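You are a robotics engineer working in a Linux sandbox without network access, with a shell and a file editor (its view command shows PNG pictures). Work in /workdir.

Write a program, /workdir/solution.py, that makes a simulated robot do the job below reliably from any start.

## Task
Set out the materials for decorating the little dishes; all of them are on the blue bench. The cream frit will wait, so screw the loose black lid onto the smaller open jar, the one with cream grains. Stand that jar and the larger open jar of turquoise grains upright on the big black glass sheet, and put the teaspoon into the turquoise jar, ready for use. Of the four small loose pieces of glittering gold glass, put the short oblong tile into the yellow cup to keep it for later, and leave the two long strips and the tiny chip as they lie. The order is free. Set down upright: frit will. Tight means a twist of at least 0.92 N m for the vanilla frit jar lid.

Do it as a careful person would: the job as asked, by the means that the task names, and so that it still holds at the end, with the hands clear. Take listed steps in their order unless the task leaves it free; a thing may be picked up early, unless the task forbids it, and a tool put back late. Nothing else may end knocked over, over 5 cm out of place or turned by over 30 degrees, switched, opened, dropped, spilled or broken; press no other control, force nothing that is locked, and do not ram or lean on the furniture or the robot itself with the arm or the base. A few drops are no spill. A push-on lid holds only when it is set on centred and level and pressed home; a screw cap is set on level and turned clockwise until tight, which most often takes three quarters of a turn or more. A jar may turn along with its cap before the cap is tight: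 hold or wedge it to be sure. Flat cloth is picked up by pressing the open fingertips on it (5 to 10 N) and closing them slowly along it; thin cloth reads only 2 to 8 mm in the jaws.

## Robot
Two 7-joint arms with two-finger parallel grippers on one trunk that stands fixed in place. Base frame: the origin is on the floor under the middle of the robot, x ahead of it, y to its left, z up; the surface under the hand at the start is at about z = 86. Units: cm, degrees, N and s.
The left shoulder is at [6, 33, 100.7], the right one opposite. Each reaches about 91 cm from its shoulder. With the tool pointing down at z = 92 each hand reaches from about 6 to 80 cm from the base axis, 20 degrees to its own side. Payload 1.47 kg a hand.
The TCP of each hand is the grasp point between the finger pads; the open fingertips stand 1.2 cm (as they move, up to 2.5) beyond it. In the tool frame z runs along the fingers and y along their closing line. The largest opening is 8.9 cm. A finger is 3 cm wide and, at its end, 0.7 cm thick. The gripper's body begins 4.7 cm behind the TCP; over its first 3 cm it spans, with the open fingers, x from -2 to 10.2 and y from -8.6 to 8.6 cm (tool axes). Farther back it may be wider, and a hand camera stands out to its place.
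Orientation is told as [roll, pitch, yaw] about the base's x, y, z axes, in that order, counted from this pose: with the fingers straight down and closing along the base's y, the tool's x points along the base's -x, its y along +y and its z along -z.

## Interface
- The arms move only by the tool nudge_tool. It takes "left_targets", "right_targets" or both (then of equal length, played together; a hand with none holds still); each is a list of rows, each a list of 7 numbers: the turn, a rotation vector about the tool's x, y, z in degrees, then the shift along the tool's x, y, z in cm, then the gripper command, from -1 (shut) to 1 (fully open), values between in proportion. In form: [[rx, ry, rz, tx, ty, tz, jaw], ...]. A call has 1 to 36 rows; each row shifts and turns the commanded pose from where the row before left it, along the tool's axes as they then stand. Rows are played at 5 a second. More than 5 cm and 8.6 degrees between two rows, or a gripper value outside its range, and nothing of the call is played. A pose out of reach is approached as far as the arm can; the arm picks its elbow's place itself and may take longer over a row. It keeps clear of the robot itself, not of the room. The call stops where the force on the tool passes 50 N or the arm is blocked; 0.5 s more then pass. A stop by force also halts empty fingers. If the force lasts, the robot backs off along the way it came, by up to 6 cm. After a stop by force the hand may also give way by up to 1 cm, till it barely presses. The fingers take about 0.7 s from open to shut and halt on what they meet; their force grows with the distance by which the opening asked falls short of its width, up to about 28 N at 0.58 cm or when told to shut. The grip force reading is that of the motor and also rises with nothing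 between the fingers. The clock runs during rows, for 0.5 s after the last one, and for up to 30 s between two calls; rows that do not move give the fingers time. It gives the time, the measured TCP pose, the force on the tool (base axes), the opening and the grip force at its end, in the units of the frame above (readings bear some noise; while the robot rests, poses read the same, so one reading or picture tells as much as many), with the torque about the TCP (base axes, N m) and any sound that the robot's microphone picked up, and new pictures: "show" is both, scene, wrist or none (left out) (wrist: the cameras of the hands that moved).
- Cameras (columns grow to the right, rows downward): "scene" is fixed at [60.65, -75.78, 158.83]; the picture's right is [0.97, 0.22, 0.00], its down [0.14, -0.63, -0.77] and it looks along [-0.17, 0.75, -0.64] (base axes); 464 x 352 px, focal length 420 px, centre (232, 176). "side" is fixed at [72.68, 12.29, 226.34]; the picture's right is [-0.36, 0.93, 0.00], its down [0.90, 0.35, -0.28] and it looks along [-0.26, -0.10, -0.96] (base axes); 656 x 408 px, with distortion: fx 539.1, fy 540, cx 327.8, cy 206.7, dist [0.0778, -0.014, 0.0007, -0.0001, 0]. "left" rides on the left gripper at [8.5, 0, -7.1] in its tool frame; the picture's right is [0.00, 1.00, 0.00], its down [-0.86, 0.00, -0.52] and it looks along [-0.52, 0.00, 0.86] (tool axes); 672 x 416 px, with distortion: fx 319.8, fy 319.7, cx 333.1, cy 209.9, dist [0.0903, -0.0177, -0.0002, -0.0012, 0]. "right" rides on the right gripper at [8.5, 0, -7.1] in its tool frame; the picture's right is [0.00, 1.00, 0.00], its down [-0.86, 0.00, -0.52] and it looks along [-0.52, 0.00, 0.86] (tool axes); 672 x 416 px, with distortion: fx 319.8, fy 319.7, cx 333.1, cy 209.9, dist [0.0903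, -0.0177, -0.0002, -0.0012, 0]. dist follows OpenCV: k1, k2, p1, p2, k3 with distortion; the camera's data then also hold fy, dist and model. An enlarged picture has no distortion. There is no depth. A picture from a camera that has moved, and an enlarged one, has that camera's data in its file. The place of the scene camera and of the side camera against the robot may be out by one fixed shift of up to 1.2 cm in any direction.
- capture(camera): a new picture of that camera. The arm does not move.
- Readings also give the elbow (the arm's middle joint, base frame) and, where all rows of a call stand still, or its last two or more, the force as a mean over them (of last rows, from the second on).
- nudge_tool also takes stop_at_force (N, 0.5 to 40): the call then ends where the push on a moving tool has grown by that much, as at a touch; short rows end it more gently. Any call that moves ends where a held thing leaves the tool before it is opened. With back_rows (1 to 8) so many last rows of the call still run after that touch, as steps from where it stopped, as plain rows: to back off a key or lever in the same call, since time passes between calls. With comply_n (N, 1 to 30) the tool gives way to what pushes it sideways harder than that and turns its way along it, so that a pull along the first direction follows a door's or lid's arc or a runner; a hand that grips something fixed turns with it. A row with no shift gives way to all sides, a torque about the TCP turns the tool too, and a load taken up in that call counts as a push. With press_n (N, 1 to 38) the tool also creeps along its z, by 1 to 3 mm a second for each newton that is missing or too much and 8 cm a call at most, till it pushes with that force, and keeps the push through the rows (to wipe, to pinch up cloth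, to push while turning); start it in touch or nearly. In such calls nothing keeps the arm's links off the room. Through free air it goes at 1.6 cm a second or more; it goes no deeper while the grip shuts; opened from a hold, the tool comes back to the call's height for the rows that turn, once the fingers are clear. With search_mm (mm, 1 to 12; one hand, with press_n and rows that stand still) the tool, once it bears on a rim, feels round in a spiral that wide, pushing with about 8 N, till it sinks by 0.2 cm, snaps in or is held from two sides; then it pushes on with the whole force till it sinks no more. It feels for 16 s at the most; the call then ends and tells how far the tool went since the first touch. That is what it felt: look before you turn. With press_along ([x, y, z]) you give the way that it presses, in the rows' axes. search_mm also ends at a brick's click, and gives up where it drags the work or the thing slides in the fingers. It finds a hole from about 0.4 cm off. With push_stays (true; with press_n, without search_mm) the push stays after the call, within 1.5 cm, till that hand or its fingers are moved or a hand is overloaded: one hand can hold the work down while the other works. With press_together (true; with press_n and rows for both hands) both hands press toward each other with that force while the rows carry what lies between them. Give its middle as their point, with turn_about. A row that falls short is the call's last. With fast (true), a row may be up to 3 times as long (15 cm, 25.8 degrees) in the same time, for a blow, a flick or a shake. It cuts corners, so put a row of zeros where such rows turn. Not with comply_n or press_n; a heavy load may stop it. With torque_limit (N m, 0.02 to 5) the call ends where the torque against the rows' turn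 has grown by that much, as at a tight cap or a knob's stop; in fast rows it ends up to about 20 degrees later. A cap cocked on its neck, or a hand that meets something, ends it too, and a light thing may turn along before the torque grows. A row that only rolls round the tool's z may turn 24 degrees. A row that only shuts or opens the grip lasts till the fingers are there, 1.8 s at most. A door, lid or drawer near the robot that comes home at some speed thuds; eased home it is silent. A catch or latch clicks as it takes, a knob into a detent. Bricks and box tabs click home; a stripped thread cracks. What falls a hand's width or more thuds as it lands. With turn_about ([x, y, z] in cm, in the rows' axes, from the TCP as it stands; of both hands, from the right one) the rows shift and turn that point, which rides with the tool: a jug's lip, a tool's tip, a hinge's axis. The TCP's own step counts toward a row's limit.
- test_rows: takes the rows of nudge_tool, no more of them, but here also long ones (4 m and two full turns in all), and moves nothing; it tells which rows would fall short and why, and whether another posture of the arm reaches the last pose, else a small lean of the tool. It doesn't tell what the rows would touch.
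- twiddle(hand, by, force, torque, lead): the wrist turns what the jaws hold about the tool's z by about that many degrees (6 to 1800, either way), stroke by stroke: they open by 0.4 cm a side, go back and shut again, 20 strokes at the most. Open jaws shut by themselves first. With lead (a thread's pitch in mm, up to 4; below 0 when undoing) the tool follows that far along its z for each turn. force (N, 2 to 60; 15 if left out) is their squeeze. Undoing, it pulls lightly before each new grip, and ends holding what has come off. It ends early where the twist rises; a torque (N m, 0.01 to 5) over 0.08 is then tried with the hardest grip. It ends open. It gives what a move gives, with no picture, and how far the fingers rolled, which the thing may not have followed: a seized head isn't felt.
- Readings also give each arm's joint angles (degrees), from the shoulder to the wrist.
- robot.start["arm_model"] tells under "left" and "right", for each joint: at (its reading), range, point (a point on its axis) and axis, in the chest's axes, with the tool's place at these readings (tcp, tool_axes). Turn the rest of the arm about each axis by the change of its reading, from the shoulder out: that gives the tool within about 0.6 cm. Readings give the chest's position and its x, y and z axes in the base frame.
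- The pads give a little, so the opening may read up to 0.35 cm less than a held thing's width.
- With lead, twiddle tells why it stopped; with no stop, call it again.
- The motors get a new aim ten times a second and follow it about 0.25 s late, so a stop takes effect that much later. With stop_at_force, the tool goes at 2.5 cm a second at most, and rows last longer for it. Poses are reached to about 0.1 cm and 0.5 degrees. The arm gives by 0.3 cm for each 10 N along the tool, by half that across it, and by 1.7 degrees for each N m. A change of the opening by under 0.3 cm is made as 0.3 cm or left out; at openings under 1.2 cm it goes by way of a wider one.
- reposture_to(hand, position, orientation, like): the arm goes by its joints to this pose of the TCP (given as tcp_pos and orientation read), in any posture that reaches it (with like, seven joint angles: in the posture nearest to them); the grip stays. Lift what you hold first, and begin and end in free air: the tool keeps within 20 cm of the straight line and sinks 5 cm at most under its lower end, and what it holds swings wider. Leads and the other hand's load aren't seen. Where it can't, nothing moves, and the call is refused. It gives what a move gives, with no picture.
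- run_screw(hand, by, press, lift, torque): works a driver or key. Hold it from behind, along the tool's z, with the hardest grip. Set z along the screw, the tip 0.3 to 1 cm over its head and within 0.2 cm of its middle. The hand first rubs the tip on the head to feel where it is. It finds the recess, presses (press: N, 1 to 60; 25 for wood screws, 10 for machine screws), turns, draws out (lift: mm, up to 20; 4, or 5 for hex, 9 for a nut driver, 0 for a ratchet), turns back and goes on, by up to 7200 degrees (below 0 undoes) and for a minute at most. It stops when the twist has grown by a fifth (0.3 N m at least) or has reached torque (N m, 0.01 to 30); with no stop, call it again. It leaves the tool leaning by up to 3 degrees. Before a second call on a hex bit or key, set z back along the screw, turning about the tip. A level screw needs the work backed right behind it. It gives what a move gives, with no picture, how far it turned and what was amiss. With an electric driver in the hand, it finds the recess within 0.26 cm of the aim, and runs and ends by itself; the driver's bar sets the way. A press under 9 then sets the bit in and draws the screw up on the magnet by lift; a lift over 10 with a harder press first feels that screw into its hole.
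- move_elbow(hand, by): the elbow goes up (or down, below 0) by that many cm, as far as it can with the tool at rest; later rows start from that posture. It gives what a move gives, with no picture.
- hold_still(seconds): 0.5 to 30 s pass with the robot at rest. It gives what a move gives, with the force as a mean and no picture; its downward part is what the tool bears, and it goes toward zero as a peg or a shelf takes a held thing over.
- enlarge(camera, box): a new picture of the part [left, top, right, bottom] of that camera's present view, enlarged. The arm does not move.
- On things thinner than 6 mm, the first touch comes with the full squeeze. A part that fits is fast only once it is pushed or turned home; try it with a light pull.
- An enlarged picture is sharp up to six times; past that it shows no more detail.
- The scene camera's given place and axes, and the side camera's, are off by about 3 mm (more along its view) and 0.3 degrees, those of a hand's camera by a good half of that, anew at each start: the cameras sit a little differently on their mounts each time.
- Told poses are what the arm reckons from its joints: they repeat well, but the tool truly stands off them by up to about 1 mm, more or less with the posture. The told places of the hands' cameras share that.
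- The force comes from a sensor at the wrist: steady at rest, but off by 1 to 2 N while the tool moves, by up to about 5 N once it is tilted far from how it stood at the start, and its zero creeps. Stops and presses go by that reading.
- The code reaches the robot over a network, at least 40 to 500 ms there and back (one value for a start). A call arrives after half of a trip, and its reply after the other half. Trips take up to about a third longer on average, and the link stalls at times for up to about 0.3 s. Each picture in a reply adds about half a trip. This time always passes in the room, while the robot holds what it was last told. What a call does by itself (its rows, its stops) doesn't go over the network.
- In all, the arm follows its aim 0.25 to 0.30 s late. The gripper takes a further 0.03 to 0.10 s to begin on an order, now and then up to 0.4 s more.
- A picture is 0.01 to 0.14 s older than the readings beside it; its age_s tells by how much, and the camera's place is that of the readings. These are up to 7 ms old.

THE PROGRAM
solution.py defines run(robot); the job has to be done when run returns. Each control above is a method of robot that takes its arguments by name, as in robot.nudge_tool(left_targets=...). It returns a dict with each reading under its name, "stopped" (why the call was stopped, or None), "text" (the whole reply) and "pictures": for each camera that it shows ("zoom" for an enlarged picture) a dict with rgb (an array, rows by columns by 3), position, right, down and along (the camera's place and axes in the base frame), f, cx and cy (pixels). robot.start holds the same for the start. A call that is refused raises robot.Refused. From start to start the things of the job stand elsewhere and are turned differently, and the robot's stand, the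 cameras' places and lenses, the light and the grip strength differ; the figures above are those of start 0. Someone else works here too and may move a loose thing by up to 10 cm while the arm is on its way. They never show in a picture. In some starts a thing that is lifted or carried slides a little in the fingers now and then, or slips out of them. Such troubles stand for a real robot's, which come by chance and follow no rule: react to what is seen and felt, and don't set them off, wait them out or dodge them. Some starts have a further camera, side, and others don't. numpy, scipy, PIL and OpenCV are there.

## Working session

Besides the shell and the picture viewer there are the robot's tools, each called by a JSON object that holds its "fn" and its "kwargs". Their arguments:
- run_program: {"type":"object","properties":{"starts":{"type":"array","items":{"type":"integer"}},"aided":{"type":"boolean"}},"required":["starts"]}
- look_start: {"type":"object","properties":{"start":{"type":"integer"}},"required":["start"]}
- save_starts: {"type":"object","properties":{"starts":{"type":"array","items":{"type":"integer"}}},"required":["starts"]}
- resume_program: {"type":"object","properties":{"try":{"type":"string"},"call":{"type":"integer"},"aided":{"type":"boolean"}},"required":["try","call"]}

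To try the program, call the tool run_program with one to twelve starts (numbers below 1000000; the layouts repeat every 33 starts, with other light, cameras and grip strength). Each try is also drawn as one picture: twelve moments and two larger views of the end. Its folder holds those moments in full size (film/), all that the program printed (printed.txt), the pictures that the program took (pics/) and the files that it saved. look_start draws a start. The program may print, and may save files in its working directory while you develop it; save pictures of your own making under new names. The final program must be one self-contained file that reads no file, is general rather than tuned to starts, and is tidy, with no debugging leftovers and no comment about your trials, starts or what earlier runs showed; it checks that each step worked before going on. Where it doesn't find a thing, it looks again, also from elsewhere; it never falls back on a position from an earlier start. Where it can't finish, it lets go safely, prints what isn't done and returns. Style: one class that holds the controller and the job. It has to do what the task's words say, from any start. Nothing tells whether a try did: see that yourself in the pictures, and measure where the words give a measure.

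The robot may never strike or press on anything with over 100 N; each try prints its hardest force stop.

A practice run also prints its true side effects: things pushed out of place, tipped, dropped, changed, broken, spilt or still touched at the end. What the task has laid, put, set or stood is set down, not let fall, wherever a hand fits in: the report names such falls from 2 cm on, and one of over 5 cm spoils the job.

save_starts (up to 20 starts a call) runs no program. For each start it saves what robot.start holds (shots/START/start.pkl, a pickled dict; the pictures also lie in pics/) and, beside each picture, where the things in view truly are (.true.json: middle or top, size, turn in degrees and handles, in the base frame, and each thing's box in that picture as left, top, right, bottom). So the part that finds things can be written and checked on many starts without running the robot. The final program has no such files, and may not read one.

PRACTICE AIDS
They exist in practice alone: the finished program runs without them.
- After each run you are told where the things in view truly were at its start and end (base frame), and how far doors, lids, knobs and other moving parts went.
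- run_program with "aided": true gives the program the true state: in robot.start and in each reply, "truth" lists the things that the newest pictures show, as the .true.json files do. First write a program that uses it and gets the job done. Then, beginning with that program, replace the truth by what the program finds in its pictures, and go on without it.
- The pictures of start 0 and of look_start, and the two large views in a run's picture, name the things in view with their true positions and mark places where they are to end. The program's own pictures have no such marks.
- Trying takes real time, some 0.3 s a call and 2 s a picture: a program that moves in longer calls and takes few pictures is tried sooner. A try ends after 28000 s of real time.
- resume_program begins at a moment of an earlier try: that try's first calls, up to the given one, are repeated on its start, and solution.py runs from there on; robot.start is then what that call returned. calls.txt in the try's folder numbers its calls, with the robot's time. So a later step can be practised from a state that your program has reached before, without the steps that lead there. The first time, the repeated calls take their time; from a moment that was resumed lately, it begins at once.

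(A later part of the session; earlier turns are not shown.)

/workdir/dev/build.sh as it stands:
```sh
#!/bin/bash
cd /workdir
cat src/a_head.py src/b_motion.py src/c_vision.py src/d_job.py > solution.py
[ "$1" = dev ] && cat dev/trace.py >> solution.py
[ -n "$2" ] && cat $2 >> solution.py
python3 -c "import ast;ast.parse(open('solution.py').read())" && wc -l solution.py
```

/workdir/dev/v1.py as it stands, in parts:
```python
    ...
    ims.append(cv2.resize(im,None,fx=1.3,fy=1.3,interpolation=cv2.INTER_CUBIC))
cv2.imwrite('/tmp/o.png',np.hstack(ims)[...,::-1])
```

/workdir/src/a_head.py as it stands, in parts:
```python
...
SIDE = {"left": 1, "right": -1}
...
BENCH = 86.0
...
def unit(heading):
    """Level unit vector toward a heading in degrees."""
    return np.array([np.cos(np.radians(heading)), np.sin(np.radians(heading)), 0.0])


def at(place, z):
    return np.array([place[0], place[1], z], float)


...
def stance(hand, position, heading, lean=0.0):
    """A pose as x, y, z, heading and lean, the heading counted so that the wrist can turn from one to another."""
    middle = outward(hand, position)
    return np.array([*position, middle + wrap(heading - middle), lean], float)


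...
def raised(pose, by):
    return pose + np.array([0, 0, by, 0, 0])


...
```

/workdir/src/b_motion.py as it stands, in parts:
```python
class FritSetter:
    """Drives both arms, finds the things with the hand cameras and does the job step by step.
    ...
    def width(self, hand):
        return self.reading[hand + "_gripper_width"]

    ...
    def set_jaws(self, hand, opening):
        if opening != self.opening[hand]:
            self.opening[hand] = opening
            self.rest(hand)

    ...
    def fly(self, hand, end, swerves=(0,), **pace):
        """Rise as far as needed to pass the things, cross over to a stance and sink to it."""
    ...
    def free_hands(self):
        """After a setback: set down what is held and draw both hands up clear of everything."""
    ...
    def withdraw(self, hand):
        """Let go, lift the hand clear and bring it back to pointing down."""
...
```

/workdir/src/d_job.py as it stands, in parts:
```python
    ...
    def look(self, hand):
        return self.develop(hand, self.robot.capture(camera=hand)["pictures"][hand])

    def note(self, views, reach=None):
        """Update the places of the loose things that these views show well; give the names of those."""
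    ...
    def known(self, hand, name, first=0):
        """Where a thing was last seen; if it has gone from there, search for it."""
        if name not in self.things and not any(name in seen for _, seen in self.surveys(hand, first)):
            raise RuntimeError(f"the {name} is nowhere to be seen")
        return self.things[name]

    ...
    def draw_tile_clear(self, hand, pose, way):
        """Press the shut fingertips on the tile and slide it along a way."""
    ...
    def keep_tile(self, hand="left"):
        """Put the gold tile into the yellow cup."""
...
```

```bash
cd /workdir; cat > dev/x_fell.py <<'E'


_run = run
def run(robot):
    init = FritSetter.__init__
    def patched(s, r):
        init(s, r)
        s.opening["left"] = s.width("left")
        s.left_at["tile"] = np.array([48.5, 40.4])
        s.camera_error["left"] = np.zeros(2)
    FritSetter.__init__ = patched
    def only(s):
        h = "left"
        s.note([s.look(k) for k in SIDE])
        s.known(h, "cup")
        s.things["tile"] = dict(place=np.array([51.4, 43.7]), heading=176.0)
        pose = stance(h, at((51.4, 43.7), BENCH + 2.47), 150)
        s.set_jaws(h, 0.0)
        s.fly(h, raised(pose, 8))
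        s.draw_tile_clear(h, pose, 1.15 * unit(170))
        s.withdraw(h)
        s.things.pop("tile")
        for _ in range(4):
            try:
                s.keep_tile(); print("kept"); break
            except Exception as e:
                print("Setback", e); s.free_hands()
    FritSetter.run = only
    _run(robot)
E
dev/build.sh dev dev/x_fell.py
```

```text
1451 solution.py
```

{"fn": "resume_program", "kwargs": {"try": "037_start157", "call": 19}}

```text
start 157: the program ran to its end; ended at 312 s after 105 calls; force stops 0; side effects: none; picture: runs/038_start157/film.png
truly, at the start (base frame, cm): dichroic glass tile middle [66.3, 18.7, 86.4], turned -123.0 degrees; frit cup middle [44.2, 48.4, 88.8], turned 61.0 degrees; vanilla frit jar middle [38.1, 3.0, 90.5], turned -157.0 degrees; big black glass sheet middle [66.4, 4.3, 86.1], turned -90.0 degrees; turquoise frit jar middle [34.8, -15.5, 91.5], turned -21.0 degrees; teaspoon middle [43.8, -30.6, 86.7], turned 119.0 degrees; vanilla frit jar lid middle [41.0, 19.0, 86.8], turned -90.0 degrees; wide dichroic glass strip middle [63.5, 17.9, 86.4], turned 129.0 degrees; small dichroic glass chip middle [66.3, 16.7, 86.4], turned 166.0 degrees
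truly, at the end (base frame, cm): dichroic glass tile middle [44.5, 48.2, 86.5], turned 168.0 degrees; frit cup middle [44.2, 48.3, 88.8], turned 60.0 degrees; vanilla frit jar middle [38.1, 3.0, 90.5], turned -157.0 degrees; big black glass sheet middle [66.4, 4.3, 86.1], turned -90.0 degrees; turquoise frit jar middle [34.8, -15.5, 91.5], turned -21.0 degrees; teaspoon middle [43.8, -30.6, 86.7], turned 119.0 degrees; clear glass strip middle [65.0, 64.5, 86.9], turned -87.0 degrees; vanilla frit jar lid middle [41.0, 19.0, 86.8], turned -90.0 degrees; gridded cutting board middle [67.0, 64.5, 86.4], turned -90.0 degrees; fused white glass blank middle [57.2, -65.5, 86.3], turned -92.0 degrees; wide dichroic glass strip middle [63.5, 17.9, 86.4], turned 129.0 degrees; black glass square middle [58.5, -52.5, 86.1], turned -89.0 degrees; kiln door middle [70.2, -86.9, 114.5], turned to 0.0 degrees (shut 0.0, open 110.0); kiln power switch middle [67.3, -73.5, 92.6], turned to -13.0 degrees (shut -13.0, open 13.0); kiln-washed dish mould middle [57.5, -80.0, 87.1], turned -90.0 degrees; thin dichroic glass strip middle [67.5, 16.5, 86.4], turned 45.0 degrees
truly, parts that move: kiln door turns from 0 (shut) to 110 (open) degrees: 0 at the start, 0 to 0 on the way, 0 at the end; kiln power switch turns from -13 (shut) to 13 (open) degrees: -13 at the start, -13 to -13 on the way, -13 at the end
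kept
```

```bash
cd /workdir; grep "make_room\|locate_grip>fly\|grasp\|draw_tile" runs/038_start157/log.txt | cut -c1-150
```

```text
5 61.1 only>draw_tile_clear>land l n8 p=[51.08,43.74,90.28] o=[0.0,0.2,-30.3] F=[-0.2,-0.1,0.2] M=[0.01,-0.03,0.0] w=0.0 g=22.9 q7=135 
6 62.4 only>draw_tile_clear>land l n3 p=[51.09,43.73,90.3] o=[0.0,0.2,-30.3] F=[-0.2,-0.1,0.1] M=[0.02,-0.03,0.0] w=0.0 g=22.9 q7=135 
7 65.6 draw_tile_clear>land>touch_down l n17 p=[51.11,43.69,88.78] o=[0.0,0.2,-30.3] F=[-0.1,0.0,0.6] M=[0.0,-0.02,0.01] w=0.0 g=22.0 q7=134 STOP stop
8 69.8 only>draw_tile_clear l n18 p=[48.34,44.13,88.75] o=[0.1,0.0,-30.3] F=[2.0,-0.4,4.0] M=[0.02,-0.07,0.01] w=0.0 g=22.2 q7=135 
9 71.4 only>draw_tile_clear l n5 p=[48.18,44.16,90.51] o=[0.1,-0.1,-30.3] F=[-0.2,-0.1,0.0] M=[0.02,-0.04,0.01] w=0.0 g=22.8 q7=136 
89 286.9 take_tile>locate_grip>fly l n23 p=[49.1,44.31,97.07] o=[0.0,-0.1,175.9] F=[-0.4,-0.3,0.1] M=[0.04,-0.08,-0.01] w=2.4 g=0.0 q7=-15 
93 295.1 pinch>grasp>set_jaws l n2 p=[49.36,44.29,88.56] o=[0.0,-0.1,175.9] F=[-0.3,0.1,0.3] M=[-0.03,-0.03,0.0] w=1.79 g=6.9 q7=-21 
94 295.9 take_tile>pinch>grasp l n1 p=[49.36,44.29,88.56] o=[0.0,-0.1,175.9] F=[-0.4,0.2,0.2] M=[-0.03,-0.04,-0.01] w=1.79 g=6.7 q7=-21 
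```

```bash
cd /workdir; dev/build.sh; cp -r src src_039; grep -n "open(\|pickle\|truth\|print(\|#" solution.py | cut -c1-150; python3 - <<'E'
import ast,re
s=open('/workdir/solution.py').read(); t=ast.parse(s)
names=[n.name for n in ast.walk(t) if isinstance(n,ast.FunctionDef)]+[x.id for n in t.body if isinstance(n,ast.Assign) for tt in n.targets for x in ast.walk(tt) if isinstance(x,ast.Name)]
print([n for n in names if len(re.findall(r'\b'+n+r'\b',s))<2], [n.name for n in t.body if isinstance(n,ast.ClassDef)])
E
```

```text
1369 solution.py
25:# Stances of the left hand (x, y, z, heading), mirrored for the right; the last one is out of the other's way.
28:# The right hand holds the jar from the side; it changes into and out of that posture at a place in free air.
33:# Sizes in cm. "circle" is the radius and height of the edge or collar ring that marks the thing,
34:# "grip" the height of the TCP over its foot and the width that the fingers meet there.
43:# The lid's height over the jar's foot when it is set on the neck, how far the neck then reaches into it, and the pitch.
251:    # ---------------------------------------------------------------- moving
417:    # ---------------------------------------------------------------- holding
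494:                    print(f"While freeing the {hand} hand: {trouble}")
512:    # ---------------------------------------------------------------- seeing
837:    # ---------------------------------------------------------------- finding
960:    # ---------------------------------------------------------------- the job
1184:        # With its bowl this deep in the jar, the spoon may turn or slide in the fingers.
1361:                        print(f"Setback in {step.__name__}: {trouble}")
1365:        print("Not done: " + "; ".join(undone) + "." if undone else "The job is done.")
['__init__'] ['FritSetter']
```

{"fn": "run_program", "kwargs": {"starts": [169,170,171,172,173,174,175,176,177,178,179,180]}}

```text
start 169: the program ran to its end; ended at 397 s after 169 calls; force stops 0; side effects: none; picture: runs/039_start169/film.png
truly, at the start (base frame, cm): dichroic glass tile middle [66.3, 8.7, 86.4], turned -123.0 degrees; frit cup middle [39.7, 39.8, 88.8], turned -20.0 degrees; vanilla frit jar middle [41.1, -13.9, 90.5], turned -24.0 degrees; big black glass sheet middle [66.4, -5.7, 86.1], turned -90.0 degrees; turquoise frit jar middle [46.2, -34.0, 91.5], turned 44.0 degrees; teaspoon middle [45.6, -47.3, 86.7], turned -17.0 degrees; vanilla frit jar lid middle [41.0, 9.0, 86.8], turned -90.0 degrees; wide dichroic glass strip middle [63.5, 7.9, 86.4], turned 129.0 degrees; small dichroic glass chip middle [66.3, 6.7, 86.4], turned 166.0 degrees; thin dichroic glass strip middle [67.5, 6.5, 86.4], turned 45.0 degrees
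truly, at the end (base frame, cm): dichroic glass tile middle [39.5, 39.6, 86.5], turned -118.0 degrees; frit cup middle [39.5, 39.7, 88.8], turned -20.0 degrees; vanilla frit jar middle [59.5, -0.4, 90.8], turned -148.0 degrees; big black glass sheet middle [66.4, -5.7, 86.1], turned -90.0 degrees; turquoise frit jar middle [58.5, -19.6, 91.8], turned 44.0 degrees; teaspoon middle [58.1, -17.9, 94.7], turned -74.0 degrees; vanilla frit jar lid middle [59.5, -0.4, 94.9], turned -110.0 degrees; wide dichroic glass strip middle [63.5, 7.9, 86.4], turned 129.0 degrees; small dichroic glass chip middle [66.3, 6.7, 86.4], turned 166.0 degrees; thin dichroic glass strip middle [67.5, 6.5, 86.4], turned 45.0 degrees; big white glass sheet middle [77.6, -17.9, 86.4], turned -90.0 degrees; long clear glass sheet middle [85.9, 15.7, 86.4], turned 53.0 degrees; narrow glue brush middle [92.5, -4.9, 86.4], turned -92.0 degrees; black glass square middle [58.5, -62.5, 86.1], turned -89.0 degrees; fused white glass blank middle [57.2, -75.5, 86.3], turned -92.0 degrees; clear glass square middle [58.5, -50.5, 86.1], turned -93.0 degrees
Setback in stand_turquoise: the turquoise jar slipped out of the fingers
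The job is done.

start 170: the program ran to its end; ended at 348 s after 147 calls; force stops 0; side effects: none; picture: runs/039_start170/film.png
truly, at the start (base frame, cm): dichroic glass tile middle [66.3, 18.7, 86.4], turned -123.0 degrees; frit cup middle [44.8, 47.2, 88.8], turned -68.0 degrees; vanilla frit jar middle [46.5, 5.9, 90.5], turned -136.0 degrees; big black glass sheet middle [66.4, 4.3, 86.1], turned -90.0 degrees; turquoise frit jar middle [31.4, -17.0, 91.5], turned 111.0 degrees; teaspoon middle [39.4, -42.9, 86.7], turned 152.0 degrees; vanilla frit jar lid middle [41.0, 19.0, 86.8], turned -90.0 degrees; white glass square middle [58.5, -28.5, 86.1], turned -88.0 degrees
truly, at the end (base frame, cm): dichroic glass tile middle [44.7, 47.0, 86.5], turned -119.0 degrees; frit cup middle [44.7, 47.2, 88.8], turned -68.0 degrees; vanilla frit jar middle [59.0, 11.1, 90.8], turned 148.0 degrees; big black glass sheet middle [66.4, 4.3, 86.1], turned -90.0 degrees; turquoise frit jar middle [59.0, -10.0, 91.8], turned 111.0 degrees; teaspoon middle [60.4, -10.8, 94.7], turned 144.0 degrees; vanilla frit jar lid middle [59.0, 11.1, 94.9], turned -64.0 degrees; wide dichroic glass strip middle [63.5, 17.9, 86.4], turned 129.0 degrees; small dichroic glass chip middle [66.3, 16.7, 86.4], turned 166.0 degrees; thin dichroic glass strip middle [67.5, 16.5, 86.4], turned 45.0 degrees; big white glass sheet middle [77.6, -7.9, 86.4], turned -90.0 degrees; long clear glass sheet middle [85.9, 25.7, 86.4], turned 53.0 degrees; fused white glass blank middle [57.2, -65.5, 86.3], turned -92.0 degrees; narrow glue brush middle [92.5, 5.1, 86.4], turned -92.0 degrees; black glass square middle [58.5, -52.5, 86.1], turned -89.0 degrees;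 kiln door middle [70.1, -86.9, 114.5], turned to 0.0 degrees (shut 0.0, open 110.0)
truly, parts that move: kiln door turns from 0 (shut) to 110 (open) degrees: 0 at the start, 0 to 0 on the way, 0 at the end; kiln power switch turns from -13 (shut) to 13 (open) degrees: -13 at the start, -13 to -13 on the way, -13 at the end
The job is done.

start 171: the program ran to its end; ended at 412 s after 170 calls; force stops 0; side effects: none; picture: runs/039_start171/film.png
truly, at the start (base frame, cm): dichroic glass tile middle [66.3, 13.7, 86.4], turned -123.0 degrees; frit cup middle [28.2, 39.5, 88.8], turned -18.0 degrees; vanilla frit jar middle [36.3, -19.7, 90.5], turned 104.0 degrees; big black glass sheet middle [66.4, -0.7, 86.1], turned -90.0 degrees; turquoise frit jar middle [42.1, -36.1, 91.5], turned -176.0 degrees; teaspoon middle [32.7, -43.6, 86.7], turned 180.0 degrees; vanilla frit jar lid middle [41.0, 14.0, 86.8], turned -90.0 degrees; wide dichroic glass strip middle [63.5, 12.9, 86.4], turned 129.0 degrees; small dichroic glass chip middle [66.3, 11.7, 86.4], turned 166.0 degrees; thin dichroic glass strip middle [67.5, 11.5, 86.4], turned 45.0 degrees
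truly, at the end (base frame, cm): dichroic glass tile middle [27.4, 39.4, 86.5], turned -122.0 degrees; frit cup middle [27.6, 39.5, 88.8], turned -18.0 degrees; vanilla frit jar middle [59.1, 5.0, 90.8], turned 7.0 degrees; big black glass sheet middle [66.4, -0.7, 86.1], turned -90.0 degrees; turquoise frit jar middle [58.7, -14.9, 91.8], turned -176.0 degrees; teaspoon middle [60.0, -13.4, 95.2], turned -126.0 degrees; vanilla frit jar lid middle [59.1, 5.0, 94.9], turned -85.0 degrees; wide dichroic glass strip middle [63.5, 12.9, 86.4], turned 129.0 degrees; small dichroic glass chip middle [66.3, 11.7, 86.4], turned 166.0 degrees; thin dichroic glass strip middle [67.5, 11.5, 86.4], turned 45.0 degrees; big white glass sheet middle [77.6, -12.9, 86.4], turned -90.0 degrees; long clear glass sheet middle [85.9, 20.7, 86.4], turned 53.0 degrees; narrow glue brush middle [92.5, 0.1, 86.4], turned -92.0 degrees; fused white glass blank middle [57.2, -70.5, 86.3], turned -92.0 degrees; black glass square middle [58.5, -57.5, 86.1], turned -89.0 degrees; wide wash brush middle [96.5, 12.1, 86.4], turned -88.0 degrees
truly, parts that move: kiln power switch turns from -13 (shut) to 13 (open) degrees: -13 at the start, -13 to -13 on the way, -13 at the end
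The job is done.

start 172: the program ran to its end; ended at 342 s after 147 calls; force stops 0; side effects: none; picture: runs/039_start172/film.png
truly, at the start (base frame, cm): dichroic glass tile middle [66.3, 18.7, 86.4], turned -123.0 degrees; frit cup middle [59.7, 28.9, 88.8], turned -63.0 degrees; vanilla frit jar middle [29.3, 20.6, 90.5], turned -132.0 degrees; big black glass sheet middle [66.4, 4.3, 86.1], turned -90.0 degrees; turquoise frit jar middle [44.2, -20.6, 91.5], turned 66.0 degrees; teaspoon middle [29.5, -9.1, 86.7], turned 129.0 degrees; vanilla frit jar lid middle [41.0, 19.0, 86.8], turned -90.0 degrees; white glass square middle [58.5, -28.5, 86.1], turned -88.0 degrees; wide dichroic glass strip middle [63.5, 17.9, 86.4], turned 129.0 degrees
truly, at the end (base frame, cm): dichroic glass tile middle [59.5, 28.8, 86.5], turned -122.0 degrees; frit cup middle [59.7, 29.0, 88.8], turned -63.0 degrees; vanilla frit jar middle [59.2, 9.7, 90.8], turned 132.0 degrees; big black glass sheet middle [66.4, 4.3, 86.1], turned -90.0 degrees; turquoise frit jar middle [58.9, -10.1, 91.8], turned 66.0 degrees; teaspoon middle [60.3, -11.4, 95.1], turned 137.0 degrees; vanilla frit jar lid middle [59.2, 9.7, 94.9], turned 12.0 degrees; wide dichroic glass strip middle [63.5, 17.9, 86.4], turned 129.0 degrees; small dichroic glass chip middle [66.3, 16.7, 86.4], turned 166.0 degrees; thin dichroic glass strip middle [67.5, 16.5, 86.4], turned 45.0 degrees; big white glass sheet middle [77.6, -7.9, 86.4], turned -90.0 degrees; long clear glass sheet middle [85.9, 25.7, 86.4], turned 53.0 degrees; narrow glue brush middle [92.5, 5.1, 86.4], turned -92.0 degrees; fused white glass blank middle [57.2, -65.5, 86.3], turned -92.0 degrees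; black glass square middle [58.5, -52.5, 86.1], turned -89.0 degrees; kiln door middle [70.1, -86.9, 114.5], turned to 0.0 degrees (shut 0.0, open 110.0)
truly, parts that move: kiln door turns from 0 (shut) to 110 (open) degrees: 0 at the start, 0 to 0 on the way, 0 at the end
The job is done.

start 173: the program ran to its end; ended at 400 s after 175 calls; force stops 0; side effects: none; picture: runs/039_start173/film.png
truly, at the start (base frame, cm): dichroic glass tile middle [66.3, 13.7, 86.4], turned -123.0 degrees; frit cup middle [55.8, 34.3, 88.8], turned -17.0 degrees; vanilla frit jar middle [28.6, -3.9, 90.5], turned -71.0 degrees; big black glass sheet middle [66.4, -0.7, 86.1], turned -90.0 degrees; turquoise frit jar middle [38.2, -19.1, 91.5], turned -96.0 degrees; teaspoon middle [36.2, -45.2, 86.7], turned 87.0 degrees; vanilla frit jar lid middle [41.0, 14.0, 86.8], turned -90.0 degrees; wide dichroic glass strip middle [63.5, 12.9, 86.4], turned 129.0 degrees
truly, at the end (base frame, cm): dichroic glass tile middle [55.7, 34.1, 86.5], turned -116.0 degrees; frit cup middle [55.8, 34.3, 88.8], turned -17.0 degrees; vanilla frit jar middle [58.8, 4.7, 90.8], turned -165.0 degrees; big black glass sheet middle [66.4, -0.7, 86.1], turned -90.0 degrees; turquoise frit jar middle [58.6, -14.6, 91.8], turned -96.0 degrees; teaspoon middle [59.3, -16.4, 95.2], turned 116.0 degrees; vanilla frit jar lid middle [58.8, 4.7, 94.9], turned -82.0 degrees; wide dichroic glass strip middle [63.5, 12.9, 86.4], turned 129.0 degrees; small dichroic glass chip middle [66.3, 11.7, 86.4], turned 166.0 degrees; thin dichroic glass strip middle [67.5, 11.5, 86.4], turned 45.0 degrees; big white glass sheet middle [77.6, -12.9, 86.4], turned -90.0 degrees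; long clear glass sheet middle [85.9, 20.7, 86.4], turned 53.0 degrees; narrow glue brush middle [92.5, 0.1, 86.4], turned -92.0 degrees; fused white glass blank middle [57.2, -70.5, 86.3], turned -92.0 degrees; black glass square middle [58.5, -57.5, 86.1], turned -89.0 degrees; white glass square middle [58.5, -33.5, 86.1], turned -88.0 degrees
truly, parts that move: kiln power switch turns from -13 (shut) to 13 (open) degrees: -13 at the start, -13 to -13 on the way, -13 at the end
Setback in stand_turquoise: the turquoise jar slipped out of the fingers
The job is done.

start 174: the program ran to its end; ended at 376 s after 151 calls; force stops 0; side effects: none; picture: runs/039_start174/film.png
truly, at the start (base frame, cm): dichroic glass tile middle [66.3, 13.7, 86.4], turned -123.0 degrees; frit cup middle [52.2, 26.1, 88.8], turned -70.0 degrees; vanilla frit jar middle [30.7, 1.2, 90.5], turned 74.0 degrees; big black glass sheet middle [66.4, -0.7, 86.1], turned -90.0 degrees; turquoise frit jar middle [41.9, -17.1, 91.5], turned 37.0 degrees; teaspoon middle [43.6, -51.1, 86.7], turned -76.0 degrees; vanilla frit jar lid middle [41.0, 14.0, 86.8], turned -90.0 degrees
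truly, at the end (base frame, cm): dichroic glass tile middle [51.7, 25.9, 86.5], turned -117.0 degrees; frit cup middle [52.1, 26.2, 88.8], turned -70.0 degrees; vanilla frit jar middle [59.7, 4.9, 90.8], turned -16.0 degrees; big black glass sheet middle [66.4, -0.7, 86.1], turned -90.0 degrees; turquoise frit jar middle [58.8, -14.3, 91.8], turned 38.0 degrees; teaspoon middle [58.1, -12.4, 95.4], turned -72.0 degrees; vanilla frit jar lid middle [59.7, 4.9, 94.9], turned -82.0 degrees; wide dichroic glass strip middle [63.5, 12.9, 86.4], turned 129.0 degrees; small dichroic glass chip middle [66.3, 11.7, 86.4], turned 166.0 degrees; thin dichroic glass strip middle [67.5, 11.5, 86.4], turned 45.0 degrees; big white glass sheet middle [77.6, -12.9, 86.4], turned -90.0 degrees; long clear glass sheet middle [85.9, 20.7, 86.4], turned 53.0 degrees; narrow glue brush middle [92.5, 0.1, 86.4], turned -92.0 degrees; fused white glass blank middle [57.2, -70.5, 86.3], turned -92.0 degrees; black glass square middle [58.5, -57.5, 86.1], turned -89.0 degrees; wide wash brush middle [96.5, 12.1, 86.4], turned -88.0 degrees
truly, parts that move: kitchen scale tare button slides from 0 (shut) to 2 (open) mm: -0 at the start, -0 to -0 on the way, -0 at the end
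The job is done.

start 175: the program ran to its end; ended at 392 s after 160 calls; force stops 0; side effects: none; picture: runs/039_start175/film.png
truly, at the start (base frame, cm): dichroic glass tile middle [66.3, 18.7, 86.4], turned -123.0 degrees; frit cup middle [44.0, 42.7, 88.8], turned -114.0 degrees; vanilla frit jar middle [41.6, 0.2, 90.5], turned 67.0 degrees; big black glass sheet middle [66.4, 4.3, 86.1], turned -90.0 degrees; turquoise frit jar middle [36.2, -15.7, 91.5], turned -68.0 degrees; teaspoon middle [32.9, -32.8, 86.7], turned -152.0 degrees; vanilla frit jar lid middle [41.0, 19.0, 86.8], turned -90.0 degrees; white glass square middle [58.5, -28.5, 86.1], turned -88.0 degrees
truly, at the end (base frame, cm): dichroic glass tile middle [43.7, 42.4, 86.5], turned -123.0 degrees; frit cup middle [44.1, 42.9, 88.8], turned -114.0 degrees; vanilla frit jar middle [59.1, 9.8, 90.8], turned -45.0 degrees; big black glass sheet middle [66.4, 4.3, 86.1], turned -90.0 degrees; turquoise frit jar middle [59.1, -10.1, 91.8], turned -68.0 degrees; teaspoon middle [60.2, -8.6, 95.0], turned -132.0 degrees; vanilla frit jar lid middle [59.1, 9.8, 94.9], turned -101.0 degrees; wide dichroic glass strip middle [63.5, 17.9, 86.4], turned 129.0 degrees; small dichroic glass chip middle [66.3, 16.7, 86.4], turned 166.0 degrees; thin dichroic glass strip middle [67.5, 16.5, 86.4], turned 45.0 degrees; big white glass sheet middle [77.6, -7.9, 86.4], turned -90.0 degrees; long clear glass sheet middle [85.9, 25.7, 86.4], turned 53.0 degrees; narrow glue brush middle [92.5, 5.1, 86.4], turned -92.0 degrees; fused white glass blank middle [57.2, -65.5, 86.3], turned -92.0 degrees; black glass square middle [58.5, -52.5, 86.1], turned -89.0 degrees;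 kiln door middle [70.2, -86.9, 114.5], turned to 0.0 degrees (shut 0.0, open 110.0)
truly, parts that move: kiln door turns from 0 (shut) to 110 (open) degrees: 0 at the start, 0 to 0 on the way, 0 at the end; kiln power switch turns from -13 (shut) to 13 (open) degrees: -13 at the start, -13 to -13 on the way, -13 at the end
The job is done.

start 176: the program ran to its end; ended at 389 s after 159 calls; force stops 0; side effects: none; picture: runs/039_start176/film.png
truly, at the start (base frame, cm): dichroic glass tile middle [66.3, 18.7, 86.4], turned -123.0 degrees; frit cup middle [43.3, 57.3, 88.8], turned -158.0 degrees; vanilla frit jar middle [30.1, 9.1, 90.5], turned -54.0 degrees; big black glass sheet middle [66.4, 4.3, 86.1], turned -90.0 degrees; turquoise frit jar middle [40.2, -5.1, 91.5], turned -50.0 degrees; teaspoon middle [33.2, -25.4, 86.7], turned 66.0 degrees; vanilla frit jar lid middle [41.0, 19.0, 86.8], turned -90.0 degrees; wide dichroic glass strip middle [63.5, 17.9, 86.4], turned 129.0 degrees; white glass square middle [58.5, -28.5, 86.1], turned -88.0 degrees
truly, at the end (base frame, cm): dichroic glass tile middle [43.8, 57.9, 86.5], turned -132.0 degrees; frit cup middle [43.8, 58.1, 88.8], turned -162.0 degrees; vanilla frit jar middle [59.7, 9.9, 90.8], turned -136.0 degrees; big black glass sheet middle [66.4, 4.3, 86.1], turned -90.0 degrees; turquoise frit jar middle [58.8, -9.3, 91.8], turned -50.0 degrees; teaspoon middle [59.4, -11.2, 95.1], turned 110.0 degrees; vanilla frit jar lid middle [59.7, 9.9, 94.9], turned -73.0 degrees; wide dichroic glass strip middle [63.5, 17.9, 86.4], turned 129.0 degrees; small dichroic glass chip middle [66.3, 16.7, 86.4], turned 166.0 degrees; thin dichroic glass strip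 middle [67.5, 16.5, 86.4], turned 45.0 degrees; big white glass sheet middle [77.6, -7.9, 86.4], turned -90.0 degrees; long clear glass sheet middle [85.9, 25.7, 86.4], turned 53.0 degrees; narrow glue brush middle [92.5, 5.1, 86.4], turned -92.0 degrees; fused white glass blank middle [57.2, -65.5, 86.3], turned -92.0 degrees; black glass square middle [58.5, -52.5, 86.1], turned -89.0 degrees; kiln door middle [70.1, -86.9, 114.5], turned to 0.0 degrees (shut 0.0, open 110.0)
truly, parts that move: kiln door turns from 0 (shut) to 110 (open) degrees: 0 at the start, 0 to 0 on the way, 0 at the end
The job is done.

start 177: the program ran to its end; ended at 357 s after 144 calls; force stops 0; side effects: none; picture: runs/039_start177/film.png
truly, at the start (base frame, cm): dichroic glass tile middle [66.3, 8.7, 86.4], turned -123.0 degrees; frit cup middle [45.2, 24.8, 88.8], turned 70.0 degrees; vanilla frit jar middle [47.7, -0.4, 90.5], turned 96.0 degrees; big black glass sheet middle [66.4, -5.7, 86.1], turned -90.0 degrees; turquoise frit jar middle [39.2, -13.6, 91.5], turned 45.0 degrees; teaspoon middle [40.6, -48.6, 86.7], turned -142.0 degrees; vanilla frit jar lid middle [41.0, 9.0, 86.8], turned -90.0 degrees; wide dichroic glass strip middle [63.5, 7.9, 86.4], turned 129.0 degrees
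truly, at the end (base frame, cm): dichroic glass tile middle [45.0, 24.3, 86.5], turned -121.0 degrees; frit cup middle [45.3, 24.8, 88.8], turned 70.0 degrees; vanilla frit jar middle [58.9, -5.7, 90.8], turned 7.0 degrees; big black glass sheet middle [66.4, -5.7, 86.1], turned -90.0 degrees; turquoise frit jar middle [59.1, -19.5, 91.8], turned 45.0 degrees; teaspoon middle [60.4, -18.2, 94.7], turned -139.0 degrees; vanilla frit jar lid middle [58.9, -5.7, 94.9], turned -80.0 degrees; wide dichroic glass strip middle [63.5, 7.9, 86.4], turned 129.0 degrees; small dichroic glass chip middle [66.3, 6.7, 86.4], turned 166.0 degrees; thin dichroic glass strip middle [67.5, 6.5, 86.4], turned 45.0 degrees; big white glass sheet middle [77.6, -17.9, 86.4], turned -90.0 degrees; white glass square middle [58.5, -38.5, 86.1], turned -88.0 degrees; black glass square middle [58.5, -62.5, 86.1], turned -89.0 degrees; long clear glass sheet middle [85.9, 15.7, 86.4], turned 53.0 degrees; narrow glue brush middle [92.5, -4.9, 86.4], turned -92.0 degrees; fused white glass blank middle [57.2, -75.5, 86.3], turned -92.0 degrees
truly, parts that move: kiln power switch turns from -13 (shut) to 13 (open) degrees: -13 at the start, -13 to -13 on the way, -13 at the end
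The job is done.

start 178: the program ran to its end; ended at 462 s after 172 calls; force stops 0; side effects: none; picture: runs/039_start178/film.png
truly, at the start (base frame, cm): dichroic glass tile middle [71.3, 18.7, 86.4], turned -123.0 degrees; frit cup middle [35.4, 29.8, 88.8], turned -40.0 degrees; vanilla frit jar middle [37.4, 9.0, 90.5], turned -30.0 degrees; big black glass sheet middle [71.4, 4.3, 86.1], turned -90.0 degrees; turquoise frit jar middle [34.7, -8.7, 91.5], turned 18.0 degrees; teaspoon middle [37.4, -35.9, 86.7], turned -126.0 degrees; vanilla frit jar lid middle [46.0, 19.0, 86.8], turned -90.0 degrees
truly, at the end (base frame, cm): dichroic glass tile middle [35.4, 29.7, 86.5], turned -128.0 degrees; frit cup middle [35.4, 29.7, 88.8], turned -40.0 degrees; vanilla frit jar middle [64.4, 9.6, 90.8], turned -109.0 degrees; big black glass sheet middle [71.4, 4.3, 86.1], turned -90.0 degrees; turquoise frit jar middle [63.6, -9.8, 91.8], turned 17.0 degrees; teaspoon middle [65.0, -8.4, 95.0], turned -130.0 degrees; vanilla frit jar lid middle [64.4, 9.6, 94.9], turned -64.0 degrees; wide dichroic glass strip middle [68.5, 17.9, 86.4], turned 129.0 degrees; small dichroic glass chip middle [71.3, 16.7, 86.4], turned 166.0 degrees; thin dichroic glass strip middle [72.5, 16.5, 86.4], turned 45.0 degrees; big white glass sheet middle [82.6, -7.9, 86.4], turned -90.0 degrees; long clear glass sheet middle [90.9, 25.7, 86.4], turned 53.0 degrees; narrow glue brush middle [97.5, 5.1, 86.4], turned -92.0 degrees; fused white glass blank middle [62.2, -65.5, 86.3], turned -92.0 degrees; wide wash brush middle [101.5, 17.1, 86.4], turned -88.0 degrees; white glass square middle [63.5, -28.5, 86.1], turned -88.0 degrees
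Setback in keep_tile: the tile slipped out of the fingers
The job is done.

start 179: the program ran to its end; ended at 397 s after 165 calls; force stops 0; side effects: none; picture: runs/039_start179/film.png
truly, at the start (base frame, cm): dichroic glass tile middle [66.3, 18.7, 86.4], turned -123.0 degrees; frit cup middle [37.7, 45.6, 88.8], turned -130.0 degrees; vanilla frit jar middle [30.1, 20.2, 90.5], turned 139.0 degrees; big black glass sheet middle [66.4, 4.3, 86.1], turned -90.0 degrees; turquoise frit jar middle [37.8, -1.9, 91.5], turned 113.0 degrees; teaspoon middle [49.7, -20.1, 86.7], turned -89.0 degrees; vanilla frit jar lid middle [41.0, 19.0, 86.8], turned -90.0 degrees
truly, at the end (base frame, cm): dichroic glass tile middle [37.2, 45.0, 86.5], turned -117.0 degrees; frit cup middle [37.5, 45.3, 88.8], turned -130.0 degrees; vanilla frit jar middle [59.5, 9.9, 90.8], turned 65.0 degrees; big black glass sheet middle [66.4, 4.3, 86.1], turned -90.0 degrees; turquoise frit jar middle [59.2, -9.7, 91.8], turned 113.0 degrees; teaspoon middle [58.9, -8.1, 94.5], turned -81.0 degrees; vanilla frit jar lid middle [59.5, 9.9, 94.9], turned 64.0 degrees; wide dichroic glass strip middle [63.5, 17.9, 86.4], turned 129.0 degrees; small dichroic glass chip middle [66.3, 16.7, 86.4], turned 166.0 degrees; thin dichroic glass strip middle [67.5, 16.5, 86.4], turned 45.0 degrees; big white glass sheet middle [77.6, -7.9, 86.4], turned -90.0 degrees; long clear glass sheet middle [85.9, 25.7, 86.4], turned 53.0 degrees; narrow glue brush middle [92.5, 5.1, 86.4], turned -92.0 degrees; fused white glass blank middle [57.2, -65.5, 86.3], turned -92.0 degrees; black glass square middle [58.5, -52.5, 86.1], turned -89.0 degrees; kiln door middle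 [70.1, -86.9, 114.5], turned to 0.0 degrees (shut 0.0, open 110.0)
truly, parts that move: kiln door turns from 0 (shut) to 110 (open) degrees: 0 at the start, 0 to 0 on the way, 0 at the end; kiln power switch turns from -13 (shut) to 13 (open) degrees: -13 at the start, -13 to -13 on the way, -13 at the end
The job is done.

start 180: the program ran to its end; ended at 352 s after 150 calls; force stops 0; side effects: none; picture: runs/039_start180/film.png
truly, at the start (base frame, cm): dichroic glass tile middle [66.3, 13.7, 86.4], turned -123.0 degrees; frit cup middle [31.5, 37.9, 88.8], turned 52.0 degrees; vanilla frit jar middle [29.7, 5.2, 90.5], turned 79.0 degrees; big black glass sheet middle [66.4, -0.7, 86.1], turned -90.0 degrees; turquoise frit jar middle [44.2, -4.1, 91.5], turned -160.0 degrees; teaspoon middle [36.2, -48.8, 86.7], turned -68.0 degrees; vanilla frit jar lid middle [41.0, 14.0, 86.8], turned -90.0 degrees
truly, at the end (base frame, cm): dichroic glass tile middle [31.5, 37.3, 86.5], turned -118.0 degrees; frit cup middle [31.7, 37.9, 88.8], turned 52.0 degrees; vanilla frit jar middle [59.2, 5.2, 90.8], turned -16.0 degrees; big black glass sheet middle [66.4, -0.7, 86.1], turned -90.0 degrees; turquoise frit jar middle [59.0, -14.6, 91.8], turned -160.0 degrees; teaspoon middle [58.3, -12.8, 95.1], turned -75.0 degrees; vanilla frit jar lid middle [59.2, 5.2, 94.9], turned -85.0 degrees; wide dichroic glass strip middle [63.5, 12.9, 86.4], turned 129.0 degrees; small dichroic glass chip middle [66.3, 11.7, 86.4], turned 166.0 degrees; thin dichroic glass strip middle [67.5, 11.5, 86.4], turned 45.0 degrees; big white glass sheet middle [77.6, -12.9, 86.4], turned -90.0 degrees; long clear glass sheet middle [85.9, 20.7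, 86.4], turned 53.0 degrees; narrow glue brush middle [92.5, 0.1, 86.4], turned -92.0 degrees; fused white glass blank middle [57.2, -70.5, 86.3], turned -92.0 degrees; black glass square middle [58.5, -57.5, 86.1], turned -89.0 degrees; wide wash brush middle [96.5, 12.1, 86.4], turned -88.0 degrees
truly, parts that move: kiln power switch turns from -13 (shut) to 13 (open) degrees: -13 at the start, -13 to -13 on the way, -13 at the end
The job is done.
```

View /workdir/runs/039_start173/film.png

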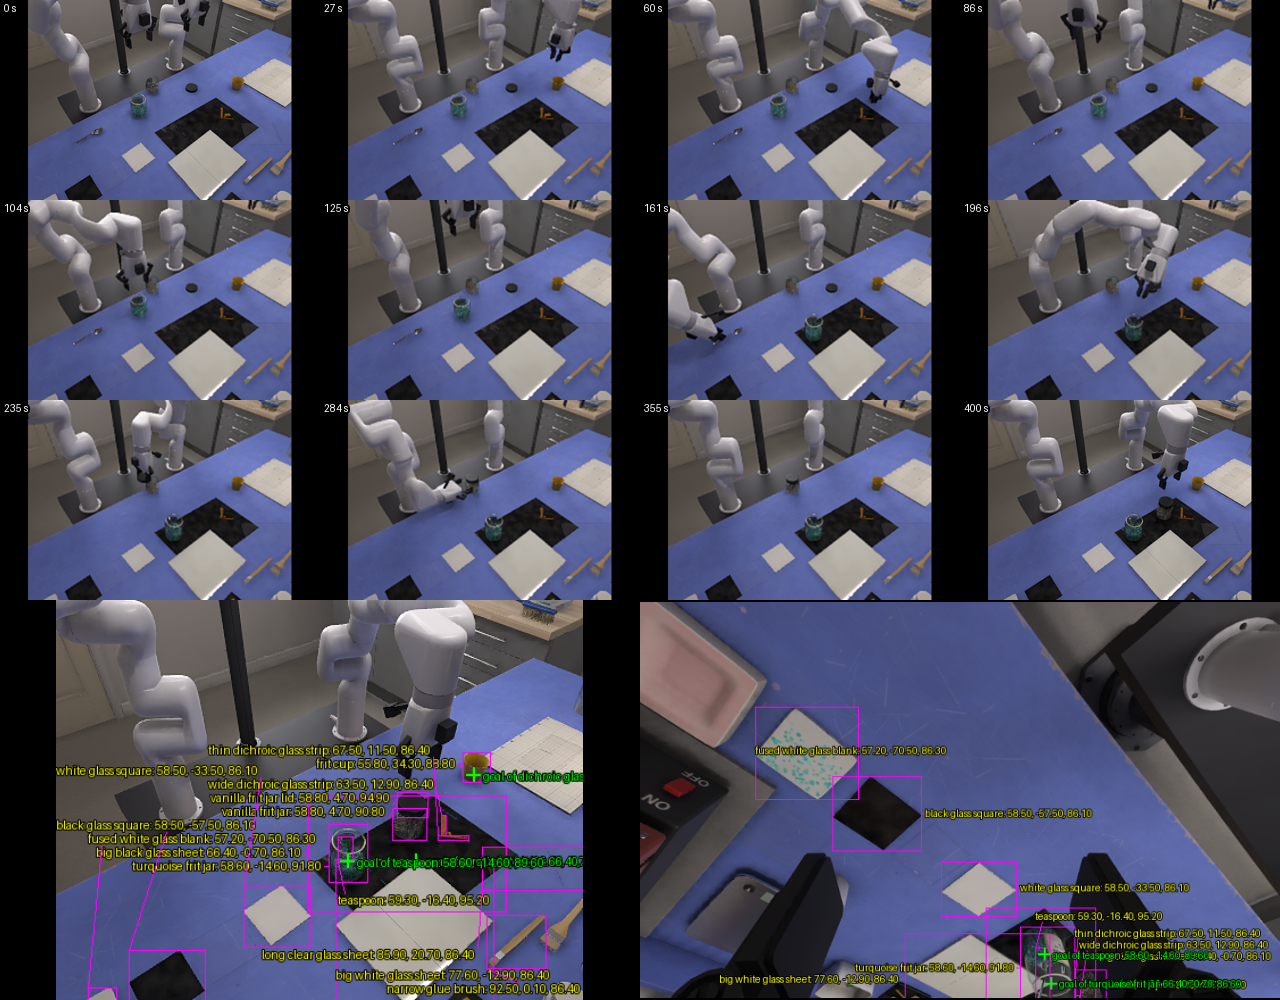

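```bash
cd /workdir; ls runs/039_start176 runs/039_start176/film; cat runs/039_start176/printed.txt; cmp solution.py runs/039_start176/solution.py && echo same; python3 - <<'E'
import glob,cv2,numpy as np
ims=[]
for r in sorted(glob.glob('/workdir/runs/039_*')):
    f=sorted(glob.glob(r+'/film/*'))
    f=[x for x in f if x.endswith(('.png','.jpg'))]
    im=cv2.imread(f[-1]); h,w=im.shape[:2]
    c=cv2.resize(im[int(.1*h):int(.8*h),int(.35*w):int(.9*w)],(340,330),interpolation=cv2.INTER_CUBIC)
    cv2.putText(c,r[-3:],(4,18),0,.6,(0,255,255),2); ims.append(c)
print(f[-1],im.shape)
cv2.imwrite('/tmp/o.png',np.vstack([np.hstack(ims[i:i+4]) for i in (0,4,8)]))
E
```

```text
runs/039_start176:
calls.txt
film
film.png
pics
printed.txt
solution.py

runs/039_start176/film:
00_0s.png
01_25s.png
02_51s.png
03_72s.png
04_97s.png
05_116s.png
06_154s.png
07_184s.png
08_220s.png
09_262s.png
10_332s.png
11_389s.png
The job is done.
same
/workdir/runs/039_start180/film/11_352s.png (400, 640, 3)
```

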